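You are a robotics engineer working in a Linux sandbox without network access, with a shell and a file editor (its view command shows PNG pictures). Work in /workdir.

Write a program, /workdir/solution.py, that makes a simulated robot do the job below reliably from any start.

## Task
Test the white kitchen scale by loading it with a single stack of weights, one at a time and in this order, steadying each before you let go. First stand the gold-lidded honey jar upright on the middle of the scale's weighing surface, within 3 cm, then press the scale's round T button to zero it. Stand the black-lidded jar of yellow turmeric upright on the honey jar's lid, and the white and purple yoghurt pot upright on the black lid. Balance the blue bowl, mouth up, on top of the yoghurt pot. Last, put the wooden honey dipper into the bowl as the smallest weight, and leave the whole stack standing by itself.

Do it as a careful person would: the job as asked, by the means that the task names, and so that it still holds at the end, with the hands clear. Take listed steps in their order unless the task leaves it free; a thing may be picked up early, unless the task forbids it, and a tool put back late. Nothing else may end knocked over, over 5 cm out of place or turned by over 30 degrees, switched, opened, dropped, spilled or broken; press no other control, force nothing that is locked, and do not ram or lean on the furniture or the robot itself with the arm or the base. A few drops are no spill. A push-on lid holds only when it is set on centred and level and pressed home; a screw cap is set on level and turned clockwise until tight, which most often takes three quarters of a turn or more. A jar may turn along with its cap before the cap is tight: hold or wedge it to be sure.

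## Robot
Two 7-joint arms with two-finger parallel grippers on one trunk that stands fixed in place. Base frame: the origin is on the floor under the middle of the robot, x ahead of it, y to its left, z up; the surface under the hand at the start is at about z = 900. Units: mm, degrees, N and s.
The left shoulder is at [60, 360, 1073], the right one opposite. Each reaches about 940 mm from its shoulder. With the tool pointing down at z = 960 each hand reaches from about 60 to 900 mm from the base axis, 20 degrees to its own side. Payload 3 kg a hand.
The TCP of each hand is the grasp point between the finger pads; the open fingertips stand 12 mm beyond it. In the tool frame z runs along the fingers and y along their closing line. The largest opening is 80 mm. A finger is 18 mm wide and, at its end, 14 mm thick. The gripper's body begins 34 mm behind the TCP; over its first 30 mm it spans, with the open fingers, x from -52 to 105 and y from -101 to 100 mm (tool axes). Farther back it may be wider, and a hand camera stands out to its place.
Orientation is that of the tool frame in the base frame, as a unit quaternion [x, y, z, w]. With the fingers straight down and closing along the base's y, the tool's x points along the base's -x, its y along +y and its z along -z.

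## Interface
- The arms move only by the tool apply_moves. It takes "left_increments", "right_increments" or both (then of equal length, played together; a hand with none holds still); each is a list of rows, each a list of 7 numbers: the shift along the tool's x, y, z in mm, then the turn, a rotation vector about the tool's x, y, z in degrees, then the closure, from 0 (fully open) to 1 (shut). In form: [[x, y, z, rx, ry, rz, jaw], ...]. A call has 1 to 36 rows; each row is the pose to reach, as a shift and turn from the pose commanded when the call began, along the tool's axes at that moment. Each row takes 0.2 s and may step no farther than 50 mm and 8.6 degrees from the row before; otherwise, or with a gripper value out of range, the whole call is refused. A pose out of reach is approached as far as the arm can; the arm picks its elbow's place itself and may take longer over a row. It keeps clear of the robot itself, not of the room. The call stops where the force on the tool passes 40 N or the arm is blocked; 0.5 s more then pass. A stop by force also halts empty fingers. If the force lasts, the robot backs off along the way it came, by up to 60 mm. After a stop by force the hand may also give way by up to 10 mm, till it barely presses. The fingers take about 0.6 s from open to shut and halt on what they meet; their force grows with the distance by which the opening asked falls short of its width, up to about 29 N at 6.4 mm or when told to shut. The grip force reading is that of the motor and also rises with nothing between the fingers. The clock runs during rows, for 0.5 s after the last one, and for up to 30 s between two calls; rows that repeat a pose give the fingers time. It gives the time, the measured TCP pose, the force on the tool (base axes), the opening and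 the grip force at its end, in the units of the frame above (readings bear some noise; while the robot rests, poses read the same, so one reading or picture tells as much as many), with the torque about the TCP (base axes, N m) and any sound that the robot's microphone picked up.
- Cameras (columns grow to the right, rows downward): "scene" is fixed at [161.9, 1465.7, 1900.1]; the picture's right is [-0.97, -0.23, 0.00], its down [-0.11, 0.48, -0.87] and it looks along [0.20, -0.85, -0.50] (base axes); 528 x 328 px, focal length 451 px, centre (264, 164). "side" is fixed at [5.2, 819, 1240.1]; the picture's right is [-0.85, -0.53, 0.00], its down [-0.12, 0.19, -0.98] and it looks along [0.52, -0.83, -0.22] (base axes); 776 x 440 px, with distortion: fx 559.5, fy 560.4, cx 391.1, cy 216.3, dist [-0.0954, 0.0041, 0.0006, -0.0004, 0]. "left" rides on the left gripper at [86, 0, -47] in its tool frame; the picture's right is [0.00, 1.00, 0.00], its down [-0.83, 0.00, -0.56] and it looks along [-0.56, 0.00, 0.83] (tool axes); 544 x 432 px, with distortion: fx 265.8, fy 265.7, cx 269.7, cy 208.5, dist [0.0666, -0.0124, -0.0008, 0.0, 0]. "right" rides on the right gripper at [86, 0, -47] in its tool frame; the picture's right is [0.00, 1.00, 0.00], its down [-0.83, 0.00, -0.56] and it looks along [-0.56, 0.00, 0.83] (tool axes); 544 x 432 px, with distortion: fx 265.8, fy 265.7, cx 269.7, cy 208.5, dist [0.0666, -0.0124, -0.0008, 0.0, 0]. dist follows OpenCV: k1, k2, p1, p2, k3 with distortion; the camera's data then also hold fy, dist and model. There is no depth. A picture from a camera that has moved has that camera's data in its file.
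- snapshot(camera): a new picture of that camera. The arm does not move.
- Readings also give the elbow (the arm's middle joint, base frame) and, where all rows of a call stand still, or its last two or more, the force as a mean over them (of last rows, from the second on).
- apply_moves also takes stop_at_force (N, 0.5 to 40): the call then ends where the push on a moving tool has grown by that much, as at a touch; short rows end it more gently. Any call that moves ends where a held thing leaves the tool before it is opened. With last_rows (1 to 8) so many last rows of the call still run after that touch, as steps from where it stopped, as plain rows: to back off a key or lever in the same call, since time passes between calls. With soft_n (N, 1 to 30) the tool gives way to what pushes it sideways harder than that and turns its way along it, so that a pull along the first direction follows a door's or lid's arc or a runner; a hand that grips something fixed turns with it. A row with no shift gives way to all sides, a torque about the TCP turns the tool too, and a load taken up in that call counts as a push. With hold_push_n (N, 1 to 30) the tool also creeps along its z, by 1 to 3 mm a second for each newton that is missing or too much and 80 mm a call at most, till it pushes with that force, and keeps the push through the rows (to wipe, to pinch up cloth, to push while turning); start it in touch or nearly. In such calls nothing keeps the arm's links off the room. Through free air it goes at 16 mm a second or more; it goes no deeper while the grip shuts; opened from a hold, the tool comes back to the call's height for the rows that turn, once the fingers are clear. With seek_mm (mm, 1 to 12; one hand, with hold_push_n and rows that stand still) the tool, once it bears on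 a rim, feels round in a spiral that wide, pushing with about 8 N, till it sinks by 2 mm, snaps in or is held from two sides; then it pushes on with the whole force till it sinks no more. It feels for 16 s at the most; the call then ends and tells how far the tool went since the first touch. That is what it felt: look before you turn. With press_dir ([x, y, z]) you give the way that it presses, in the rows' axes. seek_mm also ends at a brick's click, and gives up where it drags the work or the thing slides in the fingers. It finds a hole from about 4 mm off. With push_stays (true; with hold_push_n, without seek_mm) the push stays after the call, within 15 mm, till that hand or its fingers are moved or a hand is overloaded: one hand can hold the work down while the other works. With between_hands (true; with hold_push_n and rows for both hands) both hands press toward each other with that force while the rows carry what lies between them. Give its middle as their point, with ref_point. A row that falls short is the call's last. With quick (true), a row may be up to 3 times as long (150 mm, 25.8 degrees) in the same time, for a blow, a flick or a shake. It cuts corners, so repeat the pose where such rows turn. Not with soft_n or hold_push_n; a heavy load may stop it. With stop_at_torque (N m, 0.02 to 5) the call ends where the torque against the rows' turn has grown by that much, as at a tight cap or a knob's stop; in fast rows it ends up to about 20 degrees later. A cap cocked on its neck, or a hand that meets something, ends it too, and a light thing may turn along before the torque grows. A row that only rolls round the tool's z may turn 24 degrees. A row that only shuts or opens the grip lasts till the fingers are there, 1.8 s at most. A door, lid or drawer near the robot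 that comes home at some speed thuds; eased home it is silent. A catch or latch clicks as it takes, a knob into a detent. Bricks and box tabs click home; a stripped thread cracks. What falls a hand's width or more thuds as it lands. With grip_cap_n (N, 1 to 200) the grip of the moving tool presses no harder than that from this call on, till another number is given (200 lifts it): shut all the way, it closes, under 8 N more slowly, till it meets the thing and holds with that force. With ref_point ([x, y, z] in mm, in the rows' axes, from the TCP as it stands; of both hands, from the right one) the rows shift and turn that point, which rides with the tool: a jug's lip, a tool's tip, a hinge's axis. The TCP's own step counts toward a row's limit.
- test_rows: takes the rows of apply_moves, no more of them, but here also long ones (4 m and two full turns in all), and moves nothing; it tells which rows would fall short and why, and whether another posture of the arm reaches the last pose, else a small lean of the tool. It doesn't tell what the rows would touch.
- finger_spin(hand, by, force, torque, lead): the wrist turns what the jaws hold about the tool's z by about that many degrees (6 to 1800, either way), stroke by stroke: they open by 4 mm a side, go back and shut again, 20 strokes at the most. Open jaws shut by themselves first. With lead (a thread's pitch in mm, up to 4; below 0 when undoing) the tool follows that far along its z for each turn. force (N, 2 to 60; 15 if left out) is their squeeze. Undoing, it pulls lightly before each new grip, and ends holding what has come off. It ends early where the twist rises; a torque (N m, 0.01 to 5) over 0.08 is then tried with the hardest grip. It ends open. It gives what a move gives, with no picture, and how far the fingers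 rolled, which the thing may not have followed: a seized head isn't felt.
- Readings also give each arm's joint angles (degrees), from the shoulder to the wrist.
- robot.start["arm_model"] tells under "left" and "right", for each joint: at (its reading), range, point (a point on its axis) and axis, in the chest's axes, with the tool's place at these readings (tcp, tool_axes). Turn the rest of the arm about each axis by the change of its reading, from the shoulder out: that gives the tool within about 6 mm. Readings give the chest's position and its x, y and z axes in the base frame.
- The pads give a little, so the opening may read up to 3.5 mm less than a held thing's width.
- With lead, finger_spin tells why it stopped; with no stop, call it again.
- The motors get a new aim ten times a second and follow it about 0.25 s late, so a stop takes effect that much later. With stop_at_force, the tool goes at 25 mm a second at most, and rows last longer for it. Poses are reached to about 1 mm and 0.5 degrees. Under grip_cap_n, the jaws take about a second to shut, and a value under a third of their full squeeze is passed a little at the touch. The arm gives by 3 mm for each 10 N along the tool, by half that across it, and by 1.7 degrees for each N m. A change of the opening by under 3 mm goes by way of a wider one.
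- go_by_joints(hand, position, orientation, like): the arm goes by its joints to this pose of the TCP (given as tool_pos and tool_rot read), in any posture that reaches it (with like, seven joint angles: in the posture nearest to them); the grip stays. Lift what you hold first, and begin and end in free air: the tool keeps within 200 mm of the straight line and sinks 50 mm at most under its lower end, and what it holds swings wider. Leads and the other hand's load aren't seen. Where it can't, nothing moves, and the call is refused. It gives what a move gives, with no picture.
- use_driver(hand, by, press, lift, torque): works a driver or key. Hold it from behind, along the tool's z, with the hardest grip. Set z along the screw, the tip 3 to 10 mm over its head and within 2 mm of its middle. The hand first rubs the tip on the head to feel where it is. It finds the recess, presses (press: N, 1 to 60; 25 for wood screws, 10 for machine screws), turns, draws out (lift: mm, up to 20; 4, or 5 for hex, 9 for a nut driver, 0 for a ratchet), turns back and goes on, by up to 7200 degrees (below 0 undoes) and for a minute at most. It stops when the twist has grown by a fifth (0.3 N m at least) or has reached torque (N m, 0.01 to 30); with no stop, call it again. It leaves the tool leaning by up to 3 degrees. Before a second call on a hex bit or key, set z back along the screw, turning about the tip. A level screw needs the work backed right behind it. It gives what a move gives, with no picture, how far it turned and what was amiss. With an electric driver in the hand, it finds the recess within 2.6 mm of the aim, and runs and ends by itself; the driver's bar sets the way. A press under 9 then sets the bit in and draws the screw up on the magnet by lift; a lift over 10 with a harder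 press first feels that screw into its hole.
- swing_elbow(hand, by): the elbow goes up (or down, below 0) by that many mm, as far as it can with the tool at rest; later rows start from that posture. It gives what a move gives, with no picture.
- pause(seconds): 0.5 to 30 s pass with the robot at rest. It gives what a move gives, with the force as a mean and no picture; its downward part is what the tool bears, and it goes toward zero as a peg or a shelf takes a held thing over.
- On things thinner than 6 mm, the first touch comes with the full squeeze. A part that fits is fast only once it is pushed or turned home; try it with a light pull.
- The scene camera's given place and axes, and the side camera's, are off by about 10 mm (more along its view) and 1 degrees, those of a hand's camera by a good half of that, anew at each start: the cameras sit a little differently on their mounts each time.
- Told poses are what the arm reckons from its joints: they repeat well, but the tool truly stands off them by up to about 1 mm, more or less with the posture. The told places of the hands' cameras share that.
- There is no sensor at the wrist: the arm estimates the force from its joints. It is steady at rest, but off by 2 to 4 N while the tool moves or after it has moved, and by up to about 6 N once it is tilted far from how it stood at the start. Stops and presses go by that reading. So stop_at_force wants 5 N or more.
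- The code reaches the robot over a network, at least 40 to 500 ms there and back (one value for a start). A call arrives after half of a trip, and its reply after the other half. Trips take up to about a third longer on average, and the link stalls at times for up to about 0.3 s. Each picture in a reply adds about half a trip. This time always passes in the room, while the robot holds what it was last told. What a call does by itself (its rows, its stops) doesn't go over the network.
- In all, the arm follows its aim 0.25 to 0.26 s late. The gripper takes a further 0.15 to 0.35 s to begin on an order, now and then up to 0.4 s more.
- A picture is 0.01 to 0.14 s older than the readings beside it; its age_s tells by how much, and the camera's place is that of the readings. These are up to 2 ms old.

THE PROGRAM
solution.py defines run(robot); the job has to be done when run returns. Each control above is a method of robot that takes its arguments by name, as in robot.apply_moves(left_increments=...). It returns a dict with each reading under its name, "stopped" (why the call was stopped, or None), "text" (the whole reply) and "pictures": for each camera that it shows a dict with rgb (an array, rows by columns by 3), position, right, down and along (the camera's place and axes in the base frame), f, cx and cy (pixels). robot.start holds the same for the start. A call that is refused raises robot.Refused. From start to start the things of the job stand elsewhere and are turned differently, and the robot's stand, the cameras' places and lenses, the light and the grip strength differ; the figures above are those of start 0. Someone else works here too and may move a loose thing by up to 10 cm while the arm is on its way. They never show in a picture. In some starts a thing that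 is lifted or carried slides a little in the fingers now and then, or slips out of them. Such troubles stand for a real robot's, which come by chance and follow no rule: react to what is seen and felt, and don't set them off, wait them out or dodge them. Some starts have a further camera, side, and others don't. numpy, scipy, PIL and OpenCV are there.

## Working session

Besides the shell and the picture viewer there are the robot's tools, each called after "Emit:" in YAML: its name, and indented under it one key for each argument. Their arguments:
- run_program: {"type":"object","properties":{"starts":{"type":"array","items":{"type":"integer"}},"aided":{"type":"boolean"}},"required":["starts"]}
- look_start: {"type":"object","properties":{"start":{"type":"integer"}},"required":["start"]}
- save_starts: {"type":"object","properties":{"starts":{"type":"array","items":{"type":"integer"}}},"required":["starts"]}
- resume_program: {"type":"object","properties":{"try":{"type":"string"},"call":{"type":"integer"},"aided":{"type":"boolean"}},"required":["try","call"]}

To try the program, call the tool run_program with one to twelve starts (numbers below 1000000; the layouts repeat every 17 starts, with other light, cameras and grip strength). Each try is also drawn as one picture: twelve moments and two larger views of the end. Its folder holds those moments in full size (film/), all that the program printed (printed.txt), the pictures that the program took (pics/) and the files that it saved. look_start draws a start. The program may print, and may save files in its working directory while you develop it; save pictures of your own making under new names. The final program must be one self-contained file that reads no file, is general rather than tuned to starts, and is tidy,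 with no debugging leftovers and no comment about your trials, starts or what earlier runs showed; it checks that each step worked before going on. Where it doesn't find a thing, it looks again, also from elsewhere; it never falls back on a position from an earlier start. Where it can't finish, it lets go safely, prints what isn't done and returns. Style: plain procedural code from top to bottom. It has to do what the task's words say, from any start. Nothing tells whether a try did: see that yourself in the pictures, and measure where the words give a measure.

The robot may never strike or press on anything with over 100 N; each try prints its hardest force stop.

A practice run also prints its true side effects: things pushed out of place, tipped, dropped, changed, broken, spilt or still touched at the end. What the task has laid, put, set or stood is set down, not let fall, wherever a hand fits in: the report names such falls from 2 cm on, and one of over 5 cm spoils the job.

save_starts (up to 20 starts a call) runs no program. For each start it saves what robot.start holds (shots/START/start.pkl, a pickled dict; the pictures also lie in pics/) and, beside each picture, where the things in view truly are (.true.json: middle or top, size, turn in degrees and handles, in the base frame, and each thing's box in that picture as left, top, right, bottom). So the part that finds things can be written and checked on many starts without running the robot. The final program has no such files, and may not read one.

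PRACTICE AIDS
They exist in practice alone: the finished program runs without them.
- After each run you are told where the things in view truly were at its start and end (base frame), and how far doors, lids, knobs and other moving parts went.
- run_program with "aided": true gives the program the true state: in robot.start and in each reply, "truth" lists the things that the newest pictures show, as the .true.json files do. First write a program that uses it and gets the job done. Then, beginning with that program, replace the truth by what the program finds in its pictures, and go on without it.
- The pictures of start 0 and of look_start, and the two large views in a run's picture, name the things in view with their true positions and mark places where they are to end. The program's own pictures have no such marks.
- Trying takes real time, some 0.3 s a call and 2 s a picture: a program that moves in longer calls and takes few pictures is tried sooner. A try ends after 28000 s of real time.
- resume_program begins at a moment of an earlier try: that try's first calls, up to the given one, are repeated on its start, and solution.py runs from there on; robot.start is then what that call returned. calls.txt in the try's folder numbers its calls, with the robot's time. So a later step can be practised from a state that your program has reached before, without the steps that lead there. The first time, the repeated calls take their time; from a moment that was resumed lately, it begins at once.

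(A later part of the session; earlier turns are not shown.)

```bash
        if job.now['stopped'] or np.linalg.norm(miss[:3]) > 40 or np.linalg.norm(miss[3:]) > 20:
            return False
    return max(np.linalg.norm(miss[:3]), 2 * np.linalg.norm(miss[3:])) < slack


def grip(job, hand, closure):
    job.jaw[hand] = closure
    job.now = job.robot.apply_moves(**{hand + '_increments': [[0, 0, 0, 0, 0, 0, closure]]})
    return job.now[hand + '_gripper_width']


def holding(job, hand):
    return job.jaw[hand] == 1 and job.now[hand + '_gripper_width'] > 3


def gaps(job, hand, pose, besides=None):
    """How far the hand and arm at this pose stay from each known thing, both taken as simple solids."""
    balls = np.array([(0, 47, 3, 11), (0, -47, 3, 11), (0, 60, -22, 14), (0, -60, -22, 14), (-25, 0, -62, 30),
                      *[(0, y, -62, 30) for y in (-75, -38, 0, 38, 75)], (78, 0, -62, 36), (0, 0, -130, 55),
                      (0, 0, -215, 70)], float)
    centres = pose[:3] + turn_of(pose).apply(balls[:, :3])
    forearm = np.linspace(centres[-1], point_at(shoulder(hand), centres[-1, 2]), 9)[1:5]
    centres, radii = np.vstack([centres, forearm]), np.r_[balls[:, 3], np.full(4, 70)]
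    return np.array([1e3] + [
        (np.hypot(np.maximum(np.linalg.norm(centres[:, :2] - top[:2], axis=1) - THINGS[name].radius, 0),
                  np.maximum(centres[:, 2] - top[2], 0)) - radii).min()
        for name, top in job.tops.items() if name != besides])


def travel(job, hand, goal, floor=CRUISE, speed=35):
    """Goes to goal no lower than floor, and over the stack if it is in the way. Tells whether it arrived."""
    start = pose_now(job, hand)
    rise, sink = (pose + UP * max(0, floor - pose[2]) for pose in (start, goal))
    if min(gaps(job, hand, pose).min() for pose in np.linspace(rise, sink, 16)) < 25:
        floor = max(floor, max(top[2] for top in job.tops.values()) + 50)
    legs = []
    for pose in (start, goal):
        leg = [pose]
        outward = flat(pose) - shoulder(hand)
        if pose[2] < floor and floor > CRUISE + 100 and abs(outward) > 690:     # far out the arm can't get so high
            leg.append(pose + UP * max(0, CRUISE - pose[2]))
            pose = np.r_[point_at(shoulder(hand) + 680 * outward / abs(outward), leg[-1][2]), pose[3:]]
        if pose[2] < floor:
            leg.append(pose + UP * (floor - pose[2]))
        legs.append(leg)
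    for via in legs[0][1:] + legs[1][:0:-1]:
        if not glide(job, hand, via, speed, slack=25):
            return False
    return glide(job, hand, goal, speed)


def park(job, hand):
    job.jaw[hand] = 0
    rest = make_pose(hand, (350, 400 * SIDE[hand], 1290), 0, 20)
    return np.linalg.norm(pose_now(job, hand) - rest) < 15 or travel(job, hand, rest)


def in_reach(job, hand, poses):
    path = [pose_now(job, hand)]
    for pose in poses:
        path += list(np.linspace(path[-1], pose, 2 + int(np.linalg.norm(pose[3:] - path[-1][3:]) / 50))[1:])
    try:
        return 'every row is in reach' in job.robot.test_rows(**rows_for(job, hand, path[1:]))['text']
    except job.robot.Refused:
        return False


def choose(job, plans, point, besides=None):
    """The hand and poses of the best plan that is clear and in reach, or None.

    plans(hand) lists (cost, poses). The hand on the point's side is asked first; the other one is parked.
    """
    near = 'left' if point[1] > (job.pan.imag if job.pan else 0) else 'right'
    for hand in sorted(SIDE, key=lambda name: name != near):
        rated = []
        for cost, poses in plans(hand):
            room = np.min([gaps(job, hand, pose, besides) for pose in poses], axis=0)
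            failed = sum(np.linalg.norm(pose - poses[0]) < 25 for pose in job.failed)
            if room.min() > 0:
                rated.append((cost + 300 * failed + (np.maximum(35 - room, 0) ** 2).sum(), poses))
        if rated:
            park(job, 'left' if hand == 'right' else 'right')
        for _, poses in sorted(rated, key=lambda plan: plan[0])[:24]:
            if in_reach(job, hand, poses):
                return hand, poses
    return None


# ---------------------------------------------------------------- looking

def snap(job, hand):
    """A picture of the hand's camera, with the mount corrected and the fingers masked."""
    pic = dict(job.robot.snapshot(camera=hand)['pictures'][hand], hand=hand)
    pic['axes'] = np.array([pic['right'], pic['down'], pic['along']], float).T
    pic = remounted(pic, job.mount[hand])
    pic['clear'] = np.ones(pic['rgb'].shape[:2], np.uint8)
    pose, half = pose_now(job, hand), job.now[hand + '_gripper_width'] / 2
    for side in (-1, 1):
        finger = [(x, side * (half + y), z) for z, ys in ((13, (-2, 16)), (-10, (-2, 20)), (-40, (8, 42)))
                  for x in (-11, 11) for y in ys]
        corners = to_pixels(pic, pose[:3] + turn_of(pose).apply(finger))
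        cv2.fillConvexPoly(pic['clear'], cv2.convexHull(corners.astype(np.int32)), 0)
    return pic


def camera_pose(hand, eye, yaw, pitch):
    """The pose that brings the hand's camera to the point eye."""
    return make_pose(hand, eye - turn_of([0, 0, 0, yaw, pitch, 0]).apply(CAMERA), yaw, pitch)


def look_at(job, point, distance, swing=0):
    """A picture of the point from about that distance, from straight above where the arm can; else None."""
    def plans(hand):
        for rank, (pitch, slant) in enumerate(((20, 0), (8, 0), (5, 22), (-12, 46))):
            for further in (0, 60, 130, 220):
                yaw = bearing(hand, point) / 2 + swing * SIDE[hand]
                back = (distance + further) * towards(slant)
                pose = camera_pose(hand, point + point_at(-back.imag * towards(yaw), back.real), yaw, pitch)
                if pose[2] > CRUISE - 20:
                    yield 70 * rank + further, [pose]

    plan = choose(job, plans, point)
    if plan is None:
        return None
    hand, (pose,) = plan
    job.jaw[hand] = 0
    travel(job, hand, pose)
    return snap(job, hand)


def support(job, xy):
    """The height of the surface at xy: the scale's top or the table."""
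    local = (xy - job.pan) / job.scale_turn if job.pan else np.inf
    return PAN if -128 < local.real < 92 and abs(local.imag) < 85 else TABLE


def level(look):
    """How high a look's outline lies over the surface under the thing."""
    if look == 'button':
        return PAN + 2 - TABLE
    return THINGS[look[6:]].radius if look.startswith('lying ') else THINGS[look].height


def measure(job, look, xy, radius, z=None, swing=0):
    """Looks closely for a look near xy, till it is seen where it was expected. Gives the match, or None."""
    for _ in range(4):
        point = point_at(xy, z or level(look) + (TABLE if look == 'button' else support(job, xy)))
        pic = look_at(job, point, 130 + 2 * min(75, abs(LOOKS[look][0][0]).max()), swing)
        found = pic and match(pic, look, point, radius, job.ruled_out)
        if not found or found.score < 0.5:
            return None
        if abs(flat(found.point) - xy) < 15:
            return found if found.score > 0.62 else None
        xy = flat(found.point)
    return None


def search(job, looks, hint=None):
    """Yields closely measured matches: round the hint first, then from all over the table."""
    stands = [(x + 1j * y, 420) for x in (430, 680) for y in (-280, 280)]
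    stands += [(x + 1j * y, 280) for x in (400, 600, 800) for y in (0, -250, 250)]
    if hint is not None:
        found = measure(job, looks[0], hint, 130)
        if found:
            yield found
        stands = [(hint, 330)] + sorted(stands, key=lambda stand: abs(stand[0] - hint) - 2 * stand[1])
    for count, (xy, distance) in enumerate(stands):
        pic = look_at(job, point_at(xy, TABLE), distance)
        skip = list(job.ruled_out)
        for _ in range(2 if pic else 0):
            seen = max((match(pic, look, point_at(xy, TABLE + level(look)), 0.9 * distance, skip) for look in looks),
                       key=lambda each: each.score)
            if seen.score < 0.5:
                break
            skip.append(flat(seen.point))
            found = measure(job, seen.look, skip[-1], 50, swing=(0, 40, -40)[count % 3])
            if found:
                yield found


def locate(job, name):
    """Finds a thing that is not on the stack, standing or lying."""
    looks = [look for look in (name, 'lying ' + name) if look in LOOKS]
    found = next(search(job, looks, flat(job.tops[name]) if name in job.tops else None), None)
    if found is None:
        raise RuntimeError(f'the {name} was not found')
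    job.tops[name] = found.point
    return found


def survey(job):
    """Notes roughly where the things are. Gives the likeliest place of the scale's button."""
    best = {}
    for hand, side in SIDE.items():
        for x, pitch in ((430, 25), (560, 12)):
            travel(job, hand, make_pose(hand, (x, 300 * side, 1295), 0, pitch))
            pic = snap(job, hand)
            for look in ('button', *THINGS):
                seen = match(pic, look, np.array([x + 80, 220 * side, TABLE + level(look)]), 380)
                if seen.score > (best[look].score if look in best else 0.55):
                    best[look] = seen
        park(job, hand)
    job.tops = {name: best[name].point for name in THINGS if name in best}
    return flat(best['button'].point) if 'button' in best else None


def calibrate(job, hand, button):
    """Finds how the hand's camera really sits on its mount, from views of the button from all round."""
    side = SIDE[hand]
    park(job, 'left' if hand == 'right' else 'right')
    pics, pixels = [], []
    for x, y, z, yaw, pitch in ((15, 185, 375, 0, 25), (5, -10, 260, -70, 20), (-15, 90, 235, -10, 0),
                                (-105, 20, 200, -10, 0), (-85, 5, 245, 60, 20), (95, 80, 380, 40, 30),
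                                (0, 0, 230, 0, 25), (-60, 110, 300, -45, 15), (40, 30, 280, 75, 15)):
        travel(job, hand, camera_pose(hand, button + (x, y * side, z), yaw * side, pitch))
        pic = snap(job, hand)
        seen = match(pic, 'button', button, 35)
        if seen.score > 0.6:
            pics.append(pic)
            pixels.append(to_pixels(pic, seen.point))
        if len(pics) == 6:
            break
    if len(pics) < 4:
        return None

    def misses(guess):
        seen = [to_pixels(remounted(pic, guess[:6]), guess[6:]) - pixel for pic, pixel in zip(pics, pixels)]
        return np.r_[2 * np.ravel(seen), guess[:6] / (5, 5, 9, 0.5, 0.5, 0.5), guess[8] - button[2]]

    fit = least_squares(misses, np.r_[np.zeros(6), button], loss='soft_l1')
    if np.median(abs(fit.fun[:2 * len(pics)])) > 2:
        return None
    job.mount[hand] = job.mount[hand] + fit.x[:6]
    return np.r_[fit.x[6:8], button[2]]


def see_scale(job, xy):
    """Measures the scale whose button is near xy. Gives the picture, or None if it isn't there."""
    for swing in (0, 40, -40):
        button = point_at(xy, PAN + 2)
        pic = look_at(job, button, 260, swing)
        button = pic and match(pic, 'button', button, 120)
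        scale = button and match(pic, 'scale', point_at(flat(button.point), PAN), 4)
        if scale and button.score > 0.5 and scale.score > 0.5:
            job.button, job.scale_turn = flat(button.point), towards(scale.heading)
            job.pan = job.button + job.scale_turn * BUTTON_TO_PAN
            return pic
    return None


def find_scale(job, hint):
    """Finds the scale, and calibrates both hand cameras on its button."""
    for found in search(job, ['button'], hint):
        if see_scale(job, flat(found.point)):
            button = point_at(job.button, PAN + 2)
            for hand in SIDE:
                button = button if button is None else calibrate(job, hand, button)
            if button is not None and see_scale(job, flat(button)):
                return
    raise RuntimeError('the scale was not found')


def shows_zero(job, pic):
    """Whether the writing on the display is as short as '0 g'."""
    middle = job.button + job.scale_turn * BUTTON_TO_DISPLAY
    across = np.arange(-26, 27)
    view = top_view(pic, point_at(middle, PAN), 40, 1)
    light = sample(view, 'light', middle + job.scale_turn * (np.arange(-8, 9)[:, None] + 1j * across))
    ink = np.percentile(light, 80) - light.min(0)
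    return np.ptp(across[ink >= 0.45 * ink.max()]) < 37


# ---------------------------------------------------------------- handling

def take(job, name, found, hand, hover, grasp, closure, width):
    """Hovers, checks that the thing is still there, and grips it. Tells whether it is held."""
    job.jaw[hand] = closure
    if travel(job, hand, hover):
        seen = match(snap(job, hand), found.look, found.point, 14)
        if seen.score > 0.45 and np.linalg.norm(seen.point - found.point) < (9 if 'lying' in found.look else 6):
            if glide(job, hand, grasp, 12, stop_at_force=15) and abs(grip(job, hand, 1) - width) < 6:
                return True
            let_go(job, hand, closure)
    print(f'no grip on the {name}; looking again')
    job.failed.append(hover)
    if sum(np.linalg.norm(pose[:2] - hover[:2]) < 10 for pose in job.failed) > 3:
        job.ruled_out.append(flat(found.point))
    return False


def let_go(job, hand, closure):
    grip(job, hand, closure)
    glide(job, hand, backed(pose_now(job, hand), 55), 12)


def touch_down(job, hand, pose, force=5):
    """Lowers the hand through pose till something bears it. A touch that comes early has to repeat."""
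    last = np.inf
    for _ in range(6):
        glide(job, hand, pose - 7 * UP, 3, stop_at_force=force)
        z = pose_now(job, hand)[2]
        if not job.now['stopped']:
            return False
        if z < pose[2] + 2.5 or last - z < 1.5:
            return True
        last = z
    return False


def set_down(job, hand, pose, floor):
    """Carries the load over pose and lowers it till it stands steady. Tells whether it does."""
    if not (holding(job, hand) and travel(job, hand, pose + 20 * UP, floor, 22) and touch_down(job, hand, pose)):
        return False
    glide(job, hand, pose_now(job, hand) - 1.2 * UP, 3)
    job.now = job.robot.pause(seconds=0.8)
    return holding(job, hand)


def give_up_load(job, name, hand, grasp, floor, closure):
    """After a carry that failed: puts the thing back if it is still held, else notes where it slipped."""
    if holding(job, hand):
        print(f'the {name} could not be set down; putting it back')
        if not set_down(job, hand, grasp, floor) and holding(job, hand):
            glide(job, hand, np.r_[pose_now(job, hand)[:2], TABLE, pose_now(job, hand)[3:]], 5, stop_at_force=8)
    else:
        print(f'the {name} slipped out of the fingers')
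    job.tops[name] = point_at(flat(pose_now(job, hand)), TABLE + THINGS[name].height)
    let_go(job, hand, closure)


def stack_on(job, name, found, base):
    """Moves a standing thing on to the point base."""
    thing, top = THINGS[name], found.point
    new_top = base + (0, 0, thing.height)

    def jar_plans(hand):
        for yaw in range(-105, 106, 15):
            grasp = make_pose(hand, top - (0, 0, thing.depth), yaw)
            yield abs(yaw), [backed(grasp, thing.depth + 40), grasp, make_pose(hand, new_top - (0, 0, thing.depth), 0)]

    def bowl_plans(hand):       # the fingers pinch the wall, leaning as it does
        side = SIDE[hand]
        for yaw in side * np.arange(-65, 86, 15):
            wall = point_at(68.5 * towards(yaw + 90 * side), -thing.depth)
            grasp, goal = (make_pose(hand, rim + wall, yaw, 0, -21 * side) for rim in (top, new_top))
            yield abs(yaw - 25 * side), [backed(grasp, 70), grasp, goal]

    plan = choose(job, bowl_plans if name == 'bowl' else jar_plans, top, besides=name)
    if plan is None:
        print(f'the {name} is out of reach')
        job.ruled_out.append(flat(top))
        return
    hand, (hover, grasp, goal) = plan
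    closure = 0.55 if name == 'bowl' else 0
    if not take(job, name, found, hand, hover, grasp, closure, thing.width):
        return
    del job.tops[name]
    if top[2] - thing.height == TABLE:
        job.spare[name] = flat(top)
    floor = max(base[2] + 25, TABLE + 120) + thing.height - thing.depth
    if set_down(job, hand, goal, floor):
        let_go(job, hand, closure)
        job.tops[name] = new_top
    else:
        give_up_load(job, name, hand, grasp, floor, closure)


def stand_up(job, name, found):
    """Takes a lying jar or pot by its top end and tips it upright, its foot just over the surface."""
    thing, along = THINGS[name], towards(found.heading)
    ground, length = found.point[2] - thing.radius, thing.height - 7
    middle = flat(found.point) - along * (length - thing.height / 2)

    def plans(hand):
        for cost, flip, pitch, tip in ((0, 0, 50, -90), (40, 0, 40, -90), (100, 180, -22, 90)):
            grasp = make_pose(hand, found.point, found.heading + flip, pitch)
            for swing in (0, 40, -40, 80, -80, 130, -130):
                poses = []
                for share in np.linspace(0, 1, 7):
                    rise = towards(90 * share)
                    xy = middle + along * towards(swing * share) * (length - thing.height / 2) * rise.real
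                    z = ground + length * rise.imag + thing.radius * rise.real + 3 * (share > 0)
                    poses.append(np.r_[point_at(xy, z), grasp[3] + swing * share, pitch + tip * share, 0])
                yield cost + abs(swing) / 2, [backed(grasp, 70)] + poses

    plan = choose(job, plans, found.point, besides=name)
    if plan is None:
        print(f'the lying {name} is out of reach')
        job.ruled_out.append(flat(found.point))
        return
    hand, (hover, grasp, *arc) = plan
    if not take(job, name, found, hand, hover, grasp, 0, thing.width + 2):
        return
    if all(holding(job, hand) and glide(job, hand, pose, 12, slack=10) for pose in arc + [arc[-1] + 12 * UP]):
        touch_down(job, hand, arc[-1] - 3 * UP)
    elif holding(job, hand):
        glide(job, hand, grasp, 5, stop_at_force=8)
    job.tops[name] = point_at(middle, ground + thing.height)
    let_go(job, hand, 0)


def count_stack(job, most):
    """Looks for the uppermost of the first `most` things on the stack. Gives how many stand there."""
    for count in range(most, 0, -1):
        name = STACK[count - 1]
        z = PAN + sum(THINGS[each].height for each in STACK[:count])
        xy = flat(job.tops[STACK[count - 2]]) if count > 1 else job.pan
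        for swing in (0, 40):
            found = measure(job, name, xy, 45, z, swing)
            if found:
                job.tops[name] = found.point
                return count
    return 0


def base_for(job, count):
    """The point on which the next thing stands when `count` things are stacked."""
    return job.tops[STACK[count - 1]] if count else point_at(job.pan, PAN)


def zero_scale(job):
    """Presses the T button with the shut fingertips, till the display shows zero."""
    def plans(hand):
        for yaw in range(-105, 106, 15):
            press = make_pose(hand, point_at(job.button, PAN + 15), yaw)
            yield abs(yaw) / 2 - gaps(job, hand, press).min(), [press + 14 * UP, press]

    for force in (8, 10, 13):
        plan = choose(job, plans, point_at(job.button, PAN))
        if plan is None:
            break
        hand, (hover, press) = plan
        grip(job, hand, 1)
        if travel(job, hand, hover):
            touch_down(job, hand, press, force)
        glide(job, hand, pose_now(job, hand) + 40 * UP, 20)
        glide(job, hand, press + (CRUISE - press[2]) * UP)
        pic = see_scale(job, job.button)
        if pic and shows_zero(job, pic):
            return
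        job.failed.append(hover)
    raise RuntimeError('the scale could not be zeroed')


def add_to_stack(job, count):
    """One try at the next thing of the stack. Gives how many things then stand there."""
    name = STACK[count]
    found = locate(job, name)
    if found.look != name:
        print(f'the {name} lies on its side; standing it up')
        stand_up(job, name, found)
        return count
    stack_on(job, name, found, base_for(job, count))
    if name in job.tops and job.tops[name] is found.point:      # it was not gripped
        return count
    for last_look in (False, False, True):
        stands = count_stack(job, count + 1)
        if stands <= count:
            return stands
        if count == 0:
            see_scale(job, job.button)
        base = base_for(job, count)
        off = abs(flat(job.tops[name] - base))
        print(f'the {name} stands {off:.1f} mm off centre')
        if off < THINGS[name].leeway or last_look:
            break
        stack_on(job, name, SimpleNamespace(look=name, point=job.tops[name]), base)
    if count == 0:
        if off > 28:
            raise RuntimeError('the honey jar could not be centred')
        zero_scale(job)
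    return stands


def fetch_dipper(job, found):
    """Takes a dipper that lies far out by its head, with a leaning hand, and lays it on a vacated place."""
    def plans(hand):
        for name, spot in job.spare.items():
            for askew in (0, 15, -15, 30, -30, 45, -45):
                for yaw in (found.heading + askew, found.heading + askew + 180):
                    for pitch in (35, 42):
                        grasp = make_pose(hand, found.point + (0, 0, 6), yaw, pitch)
                        outward = bearing(hand, grasp) + 180
                        if (towards(yaw - outward)).real > 0.6:
                            head = spot + 35 * towards(bearing(hand, point_at(spot, 0)) + found.heading - yaw + 180)
                            goal = make_pose(hand, point_at(head, TABLE + 17), bearing(hand, point_at(spot, 0)) + 180, pitch)
                            yield 150 * (name != 'bowl') + abs(askew) + pitch, [grasp + 70 * UP, grasp, goal]

    plan = choose(job, plans, found.point, besides='dipper')
    if plan is None:
        raise RuntimeError('the dipper is out of reach')
    hand, (hover, grasp, goal) = plan
    if not take(job, 'dipper', found, hand, hover, grasp, 0.4, 21):
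        return
    del job.tops['dipper']
    if travel(job, hand, goal + 15 * UP, speed=25) and glide(job, hand, goal, 3, stop_at_force=6) or holding(job, hand):
        job.tops['dipper'] = point_at(flat(pose_now(job, hand)), TABLE + 11)
        let_go(job, hand, 0.4)
    else:
        give_up_load(job, 'dipper', hand, grasp, CRUISE, 0.4)


def add_dipper(job):
    """One try at laying the dipper in the bowl. Tells whether it was let go there."""
    found, rim = locate(job, 'dipper'), job.tops['bowl']
    neck = found.point + point_at(-29 * towards(found.heading), 2.5)

    def plans(hand):
        for flip in (0, 180):
            grasp = make_pose(hand, neck, found.heading + flip)
            yaw = bearing(hand, rim)
            over = make_pose(hand, rim + point_at(7 * towards(yaw + flip), 45), yaw)
            if abs(flat(neck) - shoulder(hand)) < 780:
                yield abs(grasp[3] - bearing(hand, neck)), [grasp + 65 * UP, grasp, over]

    plan = choose(job, plans, neck, besides='dipper')
    if plan is None:
        fetch_dipper(job, found)
        return False
    hand, (hover, grasp, over) = plan
    if not take(job, 'dipper', found, hand, hover, grasp, 0.5, 9):
        return False
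    del job.tops['dipper']
    if not (travel(job, hand, over, over[2], 25) and holding(job, hand)):
        give_up_load(job, 'dipper', hand, grasp, CRUISE, 0.5)
        return True
    for _ in range(2):
        if glide(job, hand, over - 69 * UP, 5, stop_at_force=5):
            break
    job.now = job.robot.pause(seconds=0.8)
    let_go(job, hand, 0.72)
    return True


def dipper_in_bowl(job):
    rim = job.tops['bowl']
    for swing in (0, 40):
        pic = look_at(job, rim, 170, swing)
        if pic and match(pic, 'dipper in bowl', rim - (0, 0, 36), 60).score > 0.4:
            return True
    return False


# ---------------------------------------------------------------- the job

def load_scale(job):
    find_scale(job, survey(job))
    tries = [0] * (len(STACK) + 1)
    while tries[job.count] < TRIES:
        before = job.count
        tries[before] += 1
        if before < len(STACK):
            job.count = add_to_stack(job, before)
        elif add_dipper(job):
            job.count = count_stack(job, before)
            if job.count == before and dipper_in_bowl(job):
                return
        if job.count != before:
            job.failed, job.ruled_out = [], []
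    raise RuntimeError(f'{TRIES} tries did not place the {list(THINGS)[job.count]}')


def run(robot):
    job = SimpleNamespace(
        robot=robot, now=robot.start, jaw={'left': 0, 'right': 0}, mount={hand: np.zeros(6) for hand in SIDE},
        button=None, pan=None, scale_turn=None,     # the scale's button, middle and heading
        tops={},                                    # where the top of each thing was last seen
        spare={},                                   # places on the table from which things were taken
        failed=[], ruled_out=[],                    # poses and places that came to nothing
        count=0)                                    # how many things stand on the scale
    try:
        load_scale(job)
        print('done: the scale was zeroed and the whole stack stands')
    except (RuntimeError, robot.Refused) as trouble:
        print(f'not finished: {trouble}; still to be placed: {", ".join(list(THINGS)[job.count:])}')
    for hand in SIDE:
        park(job, hand)
E
cat > dev/wrap.py <<'E'
import sys,pickle,time,importlib,traceback
sys.path.insert(0,'/workdir/dev')
import numpy as np
import main
np.set_printoptions(precision=1,suppress=True,linewidth=200)
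class Spy:
    def __init__(s,robot):
        s.robot=robot; s.start=robot.start; s.Refused=robot.Refused; s.n=0; s.log=[]; s.r=robot.start; s.T={}
    def __getattr__(s,name):
        def f(**kw):
            r=getattr(s.robot,name)(**kw); s.n+=1
            fr=[x.name for x in traceback.extract_stack()[:-1] if x.filename.endswith('main.py')]; w='/'.join(fr[2:][-4:])
            if name=='snapshot':
                c=kw['camera']; s.log.append(dict(tag=w,cam=c,n=s.n,pic=r['pictures'][c],truth=r.get('truth'),r={k:v for k,v in s.r.items() if k not in('pictures','truth','text','arm_model')}))
                print(f'[{s.n}] snap #{len(s.log)-1} {c} {w} at',np.array(s.r[c+'_tool_pos']))
            elif name=='test_rows':
                if 'every row is in' not in r['text']: print(f'[{s.n}] test {w}:',r['text'][:110].replace('\n',' '))
            else:
                s.r=r; h='left' if 'left_increments' in kw else 'right'
                if r['stopped'] or r.get('heard') or 'grip' in fr[-1]: print(f'[{s.n}] {w} {h}',np.array(r[h+'_tool_pos']),'w',r[h+'_gripper_width'],'F',r[h+'_wrist_force'],(r['stopped'] or '')[-110:][:70],r.get('heard') or '')
            return r
        return f
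KEY={'button':'kitchen scale tare button','honey jar':'lid','turmeric jar':'black jar lid','yoghurt pot':'yoghurt pot','bowl':'cereal bowl','dipper':'honey dipper'}
def run(robot,body=None):
    spy=Spy(robot); sys.stdout=open('out.txt','w',buffering=1)
    m0,g0=main.match,main.glide
    def match(pic,look,centre,radius,*a):
        f=m0(pic,look,centre,radius,*a); k=KEY.get(look.replace('lying ','').replace(' in bowl',''))
        t=[t for t in spy.log[-1]['truth'] or [] if t['name']==k and t.get('size',[99])[0]>50]; e=''
        if t:
            c=np.array(t[0]['centre'][:2],float)
            if 'dipper' in look: c+=38*np.array([np.cos(np.radians(t[0]['yaw'])),np.sin(np.radians(t[0]['yaw']))])
            e=f"err {f.point[:2]-c}"+(f" tilt {t[0]['tilt']}" if t[0].get('tilt',0)>9 else '')
        if radius<370 or 'survey' not in spy.log[-1]['tag']: print(f'      {look} {f.score:.2f}',f.point,'%.0f'%f.heading if f.heading else '',e)
        return f
    def glide(job,hand,goal,*a,**k):
        ok=g0(job,hand,goal,*a,**k)
        if not ok and not job.now['stopped']: print(f'[{spy.n}] SHORT',hand,goal,'->',main.pose_now(job,hand))
        return ok
    main.match,main.glide=match,glide
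    try: (body or main.run)(spy)
    except Exception: traceback.print_exc(file=sys.stdout); raise
    finally: pickle.dump(spy.log,open('log.pkl','wb')); print('clock',spy.r['clock'],'cpu',time.process_time())
E
cat > solution.py <<'E'
import sys; sys.path.insert(0,'/workdir/dev')
from wrap import run
E
python3 -c "import sys; sys.path.insert(0,'dev'); import wrap"
```

```text
(no output)
```

Emit:
run_program:
  starts: [100,120]
  aided: true

```text
start 100: the program ran to its end; ended at 263 s after 226 calls; force stops 0; side effects: none; picture: runs/013_start100/film.png
truly, at the start (base frame, mm): honey jar middle [505.0, -195.0, 948.0], turned -47.0 degrees; kitchen scale pan top [588.0, 50.0, 918.0], turned -90.0 degrees; kitchen scale tare button middle [484.0, -5.0, 919.0], slid to -0.0 (shut 0.0, open 2.0); turmeric jar middle [614.0, 209.0, 943.0], turned -57.0 degrees; lid middle [505.0, -195.0, 992.0], turned -47.0 degrees; yoghurt pot middle [430.0, 308.0, 934.0], turned 109.0 degrees; black jar lid middle [614.0, 209.0, 982.0], turned -57.0 degrees; cereal bowl middle [650.0, -183.0, 934.0], turned -90.0 degrees; honey dipper middle [927.0, -98.0, 908.0], turned -132.0 degrees; tea strainer middle [665.0, -450.0, 924.0], turned 82.0 degrees; kitchen scale middle [570.0, 50.0, 909.0], turned -90.0 degrees; glass mug middle [798.0, -450.0, 961.0], turned -125.0 degrees; cooktop plus key middle [678.0, 476.0, 958.0], slid to -0.0 (shut 0.0, open 2.0)
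truly, at the end (base frame, mm): honey jar middle [589.0, 50.0, 966.0], turned -48.0 degrees; kitchen scale pan top [588.0, 50.0, 918.0], turned -90.0 degrees; kitchen scale tare button middle [484.0, -5.0, 919.0], slid to -0.0 (shut 0.0, open 2.0); turmeric jar middle [587.0, 50.0, 1060.0], turned -72.0 degrees; lid middle [589.0, 50.0, 1010.0], turned -48.0 degrees; yoghurt pot middle [586.0, 51.0, 1141.0], turned 110.0 degrees; black jar lid middle [587.0, 50.0, 1099.0], turned -72.0 degrees; cereal bowl middle [584.0, 54.0, 1208.0], turned -88.0 degrees; honey dipper middle [927.0, -98.0, 908.0], turned -132.0 degrees
truly, parts that move: kitchen scale tare button slides from 0 (shut) to 2 (open) mm: -0 at the start, -0 to 1.6 on the way, -0 at the end; cooktop plus key slides from 0 (shut) to 2 (open) mm: -0 at the start, -0 to -0 on the way, -0 at the end; cooktop minus key slides from 0 (shut) to 2 (open) mm: -0 at the start, -0 to -0 on the way, -0 at the end; top drawer unit drawer slides from 0 (shut) to 475 (open) mm: 0 at the start, 0 to 0 on the way, 0 at the end; second drawer unit drawer slides from 0 (shut) to 475 (open) mm: 0 at the start, 0 to 0 on the way, 0 at the end; tea cupboard drawer slides from 0 (shut) to 475 (open) mm: 0 at the start, 0 to 0 on the way, 0 at the end; pan cupboard drawer slides from 0 (shut) to 475 (open) mm: 0 at the start, 0 to 0 on the way, 0 at the end

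start 120: the program ran to its end; ended at 536 s after 539 calls; force stops 0; side effects: none; picture: runs/013_start120/film.png
truly, at the start (base frame, mm): honey jar middle [337.0, -388.0, 948.0], turned 175.0 degrees; kitchen scale pan top [488.0, 50.0, 918.0], turned -90.0 degrees; turmeric jar middle [617.0, 196.0, 943.0], turned -144.0 degrees; lid middle [337.0, -388.0, 992.0], turned 175.0 degrees; yoghurt pot middle [369.0, 286.0, 934.0], turned -123.0 degrees; black jar lid middle [617.0, 196.0, 982.0], turned -144.0 degrees; cereal bowl middle [550.0, -183.0, 934.0], turned -90.0 degrees; honey dipper middle [827.0, -98.0, 908.0], turned -132.0 degrees; glass mug middle [698.0, -450.0, 961.0], turned -125.0 degrees; tea strainer middle [565.0, -450.0, 924.0], turned 82.0 degrees; lid middle [920.0, -440.0, 1085.0], turned -100.0 degrees; cooktop plus key middle [578.0, 476.0, 958.0], slid to -0.0 (shut 0.0, open 2.0); wooden spoon middle [680.0, 365.0, 908.0], turned 2.0 degrees; cooktop minus key middle [578.0, 527.0, 958.0], slid to -0.0 (shut 0.0, open 2.0); glass milk bottle middle [920.0, -440.0, 994.0], turned -100.0 degrees; glass mug middle [790.0, 38.0, 969.0], turned -90.0 degrees
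truly, at the end (base frame, mm): honey jar middle [488.0, 50.0, 966.0], turned 175.0 degrees; kitchen scale pan top [488.0, 50.0, 918.0], turned -90.0 degrees; kitchen scale tare button middle [384.0, -5.0, 919.0], slid to -0.0 (shut 0.0, open 2.0); turmeric jar middle [488.0, 48.0, 1060.0], turned -144.0 degrees; lid middle [488.0, 50.0, 1010.0], turned 175.0 degrees; yoghurt pot middle [486.0, 50.0, 1141.0], turned -123.0 degrees; black jar lid middle [488.0, 48.0, 1099.0], turned -144.0 degrees; cereal bowl middle [490.0, 56.0, 1208.0], turned -86.0 degrees; honey dipper middle [518.0, -119.0, 909.0], turned -153.0 degrees; cooktop plus key middle [578.0, 476.0, 958.0], slid to -0.0 (shut 0.0, open 2.0); cooktop minus key middle [578.0, 527.0, 958.0], slid to -0.0 (shut 0.0, open 2.0); tea strainer middle [565.0, -450.0, 924.0], turned 82.0 degrees; teaspoon middle [350.0, -600.0, 907.0], turned -90.0 degrees
truly, parts that move: cooktop plus key slides from 0 (shut) to 2 (open) mm: -0 at the start, -0 to -0 on the way, -0 at the end; cooktop minus key slides from 0 (shut) to 2 (open) mm: -0 at the start, -0 to -0 on the way, -0 at the end; kitchen scale tare button slides from 0 (shut) to 2 (open) mm: -0 at the start, -0 to 1.6 on the way, -0 at the end; top drawer unit drawer slides from 0 (shut) to 475 (open) mm: 0 at the start, 0 to 0 on the way, 0 at the end; tea cupboard drawer slides from 0 (shut) to 475 (open) mm: 0 at the start, 0 to 0 on the way, 0 at the end; second drawer unit drawer slides from 0 (shut) to 475 (open) mm: 0 at the start, 0 to 0 on the way, 0 at the end; cooktop power key slides from 0 (shut) to 2 (open) mm: -0 at the start, -0 to -0 on the way, -0 at the end
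```

```bash
cd /workdir; grep -v "calibrate" runs/013_start100/out.txt | grep -v " button " | cut -c1-190 | head -78; echo ......; grep -n "bowl stands" -A45 runs/013_start120/out.txt | cut -c1-190; tail -2 runs/013_start120/out.txt
```

```text
[2] snap #0 left survey/snap at [ 430.   300.5 1295.1]
[4] snap #1 left survey/snap at [ 560.5  299.5 1294.3]
[7] snap #2 right survey/snap at [ 429.7 -300.2 1295.2]
[9] snap #3 right survey/snap at [ 560.6 -299.7 1294. ]
[14] snap #4 left search/measure/look_at/snap at [ 544.7  -20.7 1054.8]
[19] snap #5 right find_scale/see_scale/look_at/snap at [ 544.3   19.5 1105.6]
      scale 0.81 [488.2   0.3 918. ] 0 
[48] snap #18 right find_scale/see_scale/look_at/snap at [ 545.1   18.7 1106.6]
      scale 0.92 [484.1  -4.9 918. ] -0 
[51] snap #19 right search/measure/look_at/snap at [ 576.5 -180.7 1113.7]
      honey jar 0.96 [ 505.4 -194.7  999. ]  err [0.4 0.3]
[55] snap #20 right add_to_stack/stack_on/take/snap at [ 505.9 -193.9 1039.4]
      honey jar 0.90 [ 503.9 -194.8  999. ]  err [-1.1  0.2]
[57] add_to_stack/stack_on/take/grip right [ 505.2 -194.8  988.9] w 58.4 F [-2.2, -0.3, 1.8]  
[61] stack_on/set_down/touch_down/glide right [ 589.2   50.3 1007.1] w 58.2 F [-1.5, 0.0, -0.9] l changed by as much as was asked; the commanded pose now lies on the  
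[64] add_to_stack/stack_on/let_go/grip right [ 589.2   50.3 1007.2] w 80.0 F [-2.0, 0.2, 1.6]  
[66] test measure/look_at/choose/in_reach: right hand would fall short: row 1 (row 1: the arm is stretched; short by 31.0 mm and 9.0 degrees; no clear po
[67] test measure/look_at/choose/in_reach: right hand would fall short: row 1 (row 1: the arm is stretched; short by 60.0 mm and 11.0 degrees; no clear p
[68] test measure/look_at/choose/in_reach: right hand would fall short: row 1 (row 1: the arm is stretched; short by 22.0 mm and 4.0 degrees; no clear po
[69] test measure/look_at/choose/in_reach: right hand would fall short: row 1 (row 1: the arm is stretched; short by 102.0 mm and 13.0 degrees; no clear 
[70] test measure/look_at/choose/in_reach: right hand would fall short: row 1 (row 1: the arm is stretched; short by 51.0 mm and 6.0 degrees; no clear po
[74] snap #21 right count_stack/measure/look_at/snap at [ 599.1   52.9 1137.8]
      honey jar 0.95 [ 587.5   50.4 1017. ]  err [-1.5  0.4]
[77] snap #22 right add_to_stack/see_scale/look_at/snap at [ 545.9   17.9 1106.6]
      scale 0.84 [483.5  -4.3 918. ] -0 
the honey jar stands 1.1 mm off centre
[79] add_to_stack/zero_scale/grip right [ 545.8   17.9 1106.7] w 0.0 F [-2.2, 0.3, 0.2]  
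[82] add_to_stack/zero_scale/touch_down/glide right [484.2  -4.8 931.2] w 0.0 F [-0.6, 0.4, 4.3] l changed by as much as was asked; the commanded pose now lies on the  click
[87] snap #23 right zero_scale/see_scale/look_at/snap at [ 545.3   18.7 1106.7]
      scale 0.84 [483.4  -4.6 918. ] -0 
[91] snap #24 left search/measure/look_at/snap at [ 675.   201.5 1100.1]
      turmeric jar 0.98 [614.8 209.9 989.5]  err [0.8 0.9]
[95] snap #25 left add_to_stack/stack_on/take/snap at [ 615.1  208.7 1029.8]
      turmeric jar 0.97 [615.8 209.6 989.5]  err [1.8 0.6]
[97] add_to_stack/stack_on/take/grip left [614.9 209.8 979.4] w 53.4 F [-0.7, -0.7, 1.5]  
[101] stack_on/set_down/touch_down/glide left [ 587.9   50.2 1096.8] w 53.4 F [0.4, 0.5, 0.2] l changed by as much as was asked; the commanded pose now lies on the  
[104] add_to_stack/stack_on/let_go/grip left [ 587.8   50.2 1096.9] w 80.0 F [-0.1, 0.3, -0.4]  
[106] test measure/look_at/choose/in_reach: left hand would fall short: row 1 (row 1: the arm is stretched; short by 22.0 mm and 6.0 degrees; no clear pos
[107] test measure/look_at/choose/in_reach: left hand would fall short: row 1 (row 1: the arm is stretched; short by 52.0 mm and 9.0 degrees; no clear pos
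[108] test measure/look_at/choose/in_reach: left hand would fall short: row 1 (row 1: the arm is stretched; short by 11.0 mm and 1.0 degrees; no clear pos
[109] test measure/look_at/choose/in_reach: left hand would fall short: row 1 (row 1: the arm is stretched; short by 95.0 mm and 11.0 degrees; no clear po
[110] test measure/look_at/choose/in_reach: left hand would fall short: row 1 (row 1: the arm is stretched; short by 43.0 mm and 4.0 degrees; no clear pos
[113] snap #26 left count_stack/measure/look_at/snap at [ 599.8   46.7 1222.4]
      turmeric jar 0.98 [ 587.8   51.  1106.5]  err [0.8 1. ]
the turmeric jar stands 0.7 mm off centre
[116] snap #27 left search/measure/look_at/snap at [ 492.5  303.7 1089.4]
      yoghurt pot 0.98 [430.9 307.5 967.5]  err [ 0.9 -0.5]
[120] snap #28 left add_to_stack/stack_on/take/snap at [ 429.9  307.3 1008.5]
      yoghurt pot 0.96 [430.6 307.1 967.5]  err [ 0.6 -0.9]
[122] add_to_stack/stack_on/take/grip left [431.2 307.4 952.3] w 62.8 F [-0.4, -0.9, 1.3]  
[126] stack_on/set_down/touch_down/glide left [ 587.7   50.7 1159.3] w 62.8 F [0.3, -0.7, 0.6] l changed by as much as was asked; the commanded pose now lies on the  
[129] add_to_stack/stack_on/let_go/grip left [ 587.7   50.7 1159.2] w 79.8 F [0.3, -0.8, 0.6]  
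[131] test measure/look_at/choose/in_reach: left hand would fall short: row 1 (row 1: the arm is stretched; short by 51.0 mm and 12.0 degrees; no clear po
[132] test measure/look_at/choose/in_reach: left hand would fall short: row 1 (row 1: the arm is stretched; short by 88.0 mm and 15.0 degrees; no clear po
[133] test measure/look_at/choose/in_reach: left hand would fall short: row 1 (row 1: the arm is stretched; short by 49.0 mm and 7.0 degrees; no clear pos
[134] test measure/look_at/choose/in_reach: left hand would fall short: row 1 (row 1: the arm is stretched; short by 141.0 mm and 16.0 degrees; no clear p
[135] test measure/look_at/choose/in_reach: left hand would fall short: row 1 (row 1: the arm is stretched; short by 89.0 mm and 8.0 degrees; no clear pos
[138] snap #29 left count_stack/measure/look_at/snap at [ 597.    48.2 1300.2]
      yoghurt pot 0.94 [ 585.5   50.6 1174. ]  err [-0.5 -0.4]
the yoghurt pot stands 2.3 mm off centre
[140] test measure/look_at/choose/in_reach: right hand would fall short: row 1 (row 1: the arm is stretched; short by 47.0 mm and 1.0 degrees; no clear po
[141] test measure/look_at/choose/in_reach: right hand would fall short: row 1 (row 1: the arm is stretched; short by 83.0 mm and 2.0 degrees; no clear po
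[142] test measure/look_at/choose/in_reach: right hand would fall short: row 1 (row 1: the arm is stretched; short by 13.0 mm and 0.0 degrees; no clear po
[143] test measure/look_at/choose/in_reach: right hand would fall short: row 1 (row 1: the arm is stretched; short by 124.0 mm and 3.0 degrees; no clear p
[144] test measure/look_at/choose/in_reach: right hand would fall short: row 1 (row 1: the arm is stretched; short by 56.0 mm and 1.0 degrees; no clear po
[147] snap #30 right search/measure/look_at/snap at [ 639.9 -181.1 1171.4]
      bowl 0.90 [ 649.8 -183.   968. ]  err [-0.2  0. ]
[151] snap #31 right add_to_stack/stack_on/take/snap at [ 610.1 -267.1 1013.7]
      bowl 0.79 [ 652.2 -182.1  968. ]  err [2.2 0.9]
[153] add_to_stack/stack_on/take/grip right [ 620.8 -245.2  948.9] w 11.0 F [-3.1, -0.5, 0.5]  
[157] stack_on/set_down/touch_down/glide right [ 556.1  -11.4 1222.7] w 11.0 F [-1.6, -2.2, -1.0] l changed by as much as was asked; the commanded pose now lies on the  
[160] add_to_stack/stack_on/let_go/grip right [ 555.9  -11.6 1221.4] w 36.1 F [-2.3, -1.3, 2.4]  
[163] test measure/look_at/choose/in_reach: left hand would fall short: row 1 (row 1: the arm is stretched; short by 205.0 mm and 6.0 degrees; no clear po
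[164] test measure/look_at/choose/in_reach: left hand would fall short: row 1 (row 1: the arm is stretched; short by 247.0 mm and 7.0 degrees; no clear po
[165] test measure/look_at/choose/in_reach: left hand would fall short: row 1 (row 1: the arm is stretched; short by 199.0 mm and 7.0 degrees; no clear po
[166] test measure/look_at/choose/in_reach: left hand would fall short: row 1 (row 1: the arm is stretched; short by 297.0 mm and 9.0 degrees; no clear po
[167] test measure/look_at/choose/in_reach: left hand would fall short: row 1 (row 1: the arm is stretched; short by 245.0 mm and 9.0 degrees; no clear po
[168] test measure/look_at/choose/in_reach: left hand would fall short: row 1 (row 1: the arm is stretched; short by 90.0 mm and 4.0 degrees; no clear pos
......
114:the bowl stands 4.7 mm off centre
115-[187] test measure/look_at/choose/in_reach: right hand would fall short: row 1 (row 1: the arm is stretched; short by 190.0 mm and 3.0 degrees; no clear p
116-[188] test measure/look_at/choose/in_reach: right hand would fall short: row 1 (row 1: the arm is stretched; short by 213.0 mm and 3.0 degrees; no clear p
117-[189] test measure/look_at/choose/in_reach: right hand would fall short: row 1 (row 1: the arm is stretched; short by 166.0 mm and 4.0 degrees; no clear p
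118-[190] test measure/look_at/choose/in_reach: right hand would fall short: row 1 (row 1: the arm is stretched; short by 242.0 mm and 4.0 degrees; no clear p
119-[191] test measure/look_at/choose/in_reach: right hand would fall short: row 1 (row 1: the arm is stretched; short by 193.0 mm and 5.0 degrees; no clear p
120-[192] test measure/look_at/choose/in_reach: right hand would fall short: row 1 (row 1: the arm is stretched; short by 5.0 mm and 0.0 degrees; no clear pos
121-[193] test measure/look_at/choose/in_reach: right hand would fall short: row 1 (row 1: the arm is stretched; short by 229.0 mm and 6.0 degrees; no clear p
122-[194] test measure/look_at/choose/in_reach: right hand would fall short: row 1 (row 1: the arm is stretched; short by 7.0 mm and 0.0 degrees; no clear pos
123-[197] snap #40 right search/measure/look_at/snap at [ 683.5 -136.3 1076.8]
124-      dipper 0.82 [ 803.8 -127.3  911. ] -129 err [ 2.3 -1.1]
125-[198] test measure/look_at/choose/in_reach: right hand would fall short: row 1 (row 1: the arm is stretched; short by 95.0 mm and 16.0 degrees; no clear p
126-[199] test measure/look_at/choose/in_reach: right hand would fall short: row 1 (row 1: the arm is stretched; short by 112.0 mm and 17.0 degrees; no clear 
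127-[200] test measure/look_at/choose/in_reach: right hand would fall short: row 1 (row 1: the arm is stretched; short by 93.0 mm and 9.0 degrees; no clear po
128-[201] test measure/look_at/choose/in_reach: right hand would fall short: row 1 (row 1: the arm is stretched; short by 143.0 mm and 18.0 degrees; no clear 
129-[202] test measure/look_at/choose/in_reach: right hand would fall short: row 1 (row 1: the arm is stretched; short by 112.0 mm and 10.0 degrees; no clear 
130-[203] test measure/look_at/choose/in_reach: right hand would fall short: row 1 (row 1: the arm is stretched; short by 8.0 mm and 1.0 degrees; no clear pos
131-[204] test measure/look_at/choose/in_reach: right hand would fall short: row 1 (row 1: the arm is stretched; short by 144.0 mm and 11.0 degrees; no clear 
132-[205] test measure/look_at/choose/in_reach: right hand would fall short: row 1 (row 1: the arm is stretched; short by 10.0 mm and 1.0 degrees; no clear po
133-[208] snap #41 right search/measure/look_at/snap at [ 697.7 -143.9 1077.3]
134-      dipper 0.83 [ 803.  -126.8  911. ] -130 err [ 1.4 -0.6]
135-[213] snap #42 right add_dipper/fetch_dipper/take/snap at [ 802.8 -126.5  986.1]
136-      dipper 0.90 [ 799.3 -129.7  911. ] -132 err [-2.2 -3.4]
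137-[215] add_dipper/fetch_dipper/take/grip right [ 803.1 -127.6  917.4] w 21.1 F [0.2, 0.7, -3.8]  
138-[220] add_dipper/fetch_dipper/let_go/grip right [ 484.7 -137.3  917. ] w 47.9 F [-1.8, -0.1, -3.2]  
139-[222] test measure/look_at/choose/in_reach: right hand would fall short: row 4 (row 4: joint 2, 7 at its end (1 is at the shoulder); short by 22.0 mm and 
140-[223] test measure/look_at/choose/in_reach: right hand would fall short: row 4 (row 4: joint 2, 7 at its end (1 is at the shoulder); short by 24.0 mm and 
141-[224] test measure/look_at/choose/in_reach: right hand would fall short: row 4 (row 4: joint 2, 7 at its end (1 is at the shoulder); short by 14.0 mm and 
142-[225] test measure/look_at/choose/in_reach: right hand would fall short: row 4 (row 4: joint 2, 7 at its end (1 is at the shoulder); short by 9.0 mm and 8
143-[226] test measure/look_at/choose/in_reach: right hand would fall short: row 4 (row 4: joint 2, 3, 7 at its end (1 is at the shoulder); short by 27.0 mm a
144-[227] test measure/look_at/choose/in_reach: right hand would fall short: row 4 (row 4: joint 2, 7 at its end (1 is at the shoulder); short by 11.0 mm and 
145-[228] test measure/look_at/choose/in_reach: right hand would fall short: row 4 (row 4: joint 2, 7 at its end (1 is at the shoulder); short by 17.0 mm and 
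146-[229] test measure/look_at/choose/in_reach: right hand would fall short: row 4 (row 4: joint 2, 7 at its end (1 is at the shoulder); short by 12.0 mm and 
147-[230] test measure/look_at/choose/in_reach: right hand would fall short: row 4 (row 4: joint 7 at its end (1 is at the shoulder); short by 31.0 mm and 94.
148-[231] test measure/look_at/choose/in_reach: right hand would fall short: row 4 (row 4: joint 2, 7 at its end (1 is at the shoulder); short by 15.0 mm and 
149-[232] test measure/look_at/choose/in_reach: right hand would fall short: row 4 (row 4: joint 2, 3, 7 at its end (1 is at the shoulder); short by 18.0 mm a
150-[233] test measure/look_at/choose/in_reach: right hand would fall short: row 4 (row 4: joint 2, 7 at its end (1 is at the shoulder); short by 12.0 mm and 
151-[234] test measure/look_at/choose/in_reach: right hand would fall short: row 4 (row 4: joint 2, 7 at its end (1 is at the shoulder); short by 14.0 mm and 
152-[235] test measure/look_at/choose/in_reach: right hand would fall short: row 4 (row 4: joint 2, 7 at its end (1 is at the shoulder); short by 19.0 mm and 
153-[236] test measure/look_at/choose/in_reach: right hand would fall short: row 4 (row 4: joint 2, 7 at its end (1 is at the shoulder); short by 16.0 mm and 
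154-[237] test measure/look_at/choose/in_reach: right hand would fall short: row 4 (row 4: joint 2, 7 at its end (1 is at the shoulder); short by 18.0 mm and 
155-[241] test measure/look_at/choose/in_reach: left hand would fall short: row 1 (row 1: the arm is stretched; short by 68.0 mm and 3.0 degrees; no clear pos
156-[244] SHORT left [ 524.5 -136.6 1292.   -24.8    8.     0. ] -> [ 506.1  -82.7 1289.9  -22.2    9.4    0. ]
157-[245] snap #43 left search/measure/look_at/snap at [ 506.1  -82.7 1289.9]
158-      dipper 0.58 [ 488.1 -147.2  911. ] -143 err [  3.9 -11. ] tilt 11
159-[249] snap #44 right locate/search/look_at/snap at [ 548.8 -123.  1287.7]
not finished: the dipper was not found; still to be placed: dipper
clock 536.1 cpu 18.927013992
```

```bash
cd /workdir; grep -A200 "let_go/grip right \[ 555.9" runs/013_start100/out.txt | cut -c1-170 | awk '/test /{n++; if(n%6) next} {print}' | head -40; grep -B8 "bowl stands" runs/013_start120/out.txt | grep -v test | cut -c1-200; grep -B1 -A1 "stack_on.*\(touch_down\|take/grip\).*w 1[0-9]\." runs/013_start120/out.txt | cut -c1-150
```

```text
[160] add_to_stack/stack_on/let_go/grip right [ 555.9  -11.6 1221.4] w 36.1 F [-2.3, -1.3, 2.4]  
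[168] test measure/look_at/choose/in_reach: left hand would fall short: row 1 (row 1: the arm is stretched; short by 90.0 mm and 4.0 degrees; no clear pos
[173] snap #32 left count_stack/measure/look_at/snap at [ 483.4   78.  1407.1]
      bowl 0.92 [ 585.7   54.7 1242. ]  err [1.7 0.7]
the bowl stands 4.1 mm off centre
[177] snap #33 right locate/search/look_at/snap at [ 494.2 -272.8 1246.5]
      dipper 0.00 [ 430. -280.  911.]  err [-471.6 -153.8]
[181] snap #34 left locate/search/look_at/snap at [ 493.6  272.5 1246.6]
      dipper 0.39 [614.  -46.2 911. ] 108 err [-287.5   80.1]
[186] test search/look_at/choose/in_reach: right hand would fall short: row 1 (row 1: the arm is stretched; short by 163.0 mm and 1.0 degrees; no clear p
[190] snap #35 right locate/search/look_at/snap at [ 604.8 -286.1 1235.2]
      dipper 0.84 [ 902.8 -125.4  911. ] -131 err [1.2 0.8]
[195] test measure/look_at/choose/in_reach: right hand would fall short: row 1 (row 1: the arm is stretched; short by 266.0 mm and 29.0 degrees; no clear 
[201] snap #36 right search/measure/look_at/snap at [ 830.6 -203.9 1078.3]
      dipper 0.91 [ 901.6 -126.   911. ] -132 err [0.  0.2]
[204] test add_dipper/fetch_dipper/choose/in_reach: right hand would fall short: row 1, 2, 3, 4, 5, 6, 7, 8, 9, 10 (row 1: the arm is stretched; short by 14.0 mm 
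[210] test add_dipper/fetch_dipper/choose/in_reach: right hand would fall short: row 1, 2, 3 (row 1: the arm is stretched; short by 28.0 mm and 28.0 degrees; anot
[216] test add_dipper/fetch_dipper/choose/in_reach: right hand would fall short: row 1, 2, 3, 4, 5, 6, 7, 8, 9 (row 1: the arm is stretched; short by 14.0 mm and 
[222] test add_dipper/fetch_dipper/choose/in_reach: right hand would fall short: row 1, 2, 3, 4, 5, 6, 7, 8, 9, 10 (row 1: the arm is stretched; short by 16.0 mm 
not finished: the dipper is out of reach; still to be placed: dipper
clock 262.5 cpu 9.278383075
[185] snap #39 left count_stack/measure/look_at/snap at [ 387.6   84.1 1406.9]
      bowl 0.98 [ 491.9   55.  1242. ]  err [ 1.9 -1. ]
the bowl stands 4.7 mm off centre
      bowl 0.81 [ 517.1 -117.8  968. ]  err [2.1 1.2]
[165] add_to_stack/stack_on/take/grip right [ 486.  -182.6  948.5] w 11.2 F [-1.3, -0.5, -1.7]  
[169] stack_on/set_down/touch_down/glide right [ 460.1  -10.6 1223.2] w 10.0 F [-0.6, 0.7, -4.0] l changed by as much as was asked; the commanded pose
[172] add_to_stack/stack_on/let_go/grip right [ 460.3  -10.4 1222. ] w 36.0 F [-1.0, 1.4, -2.7]  
```

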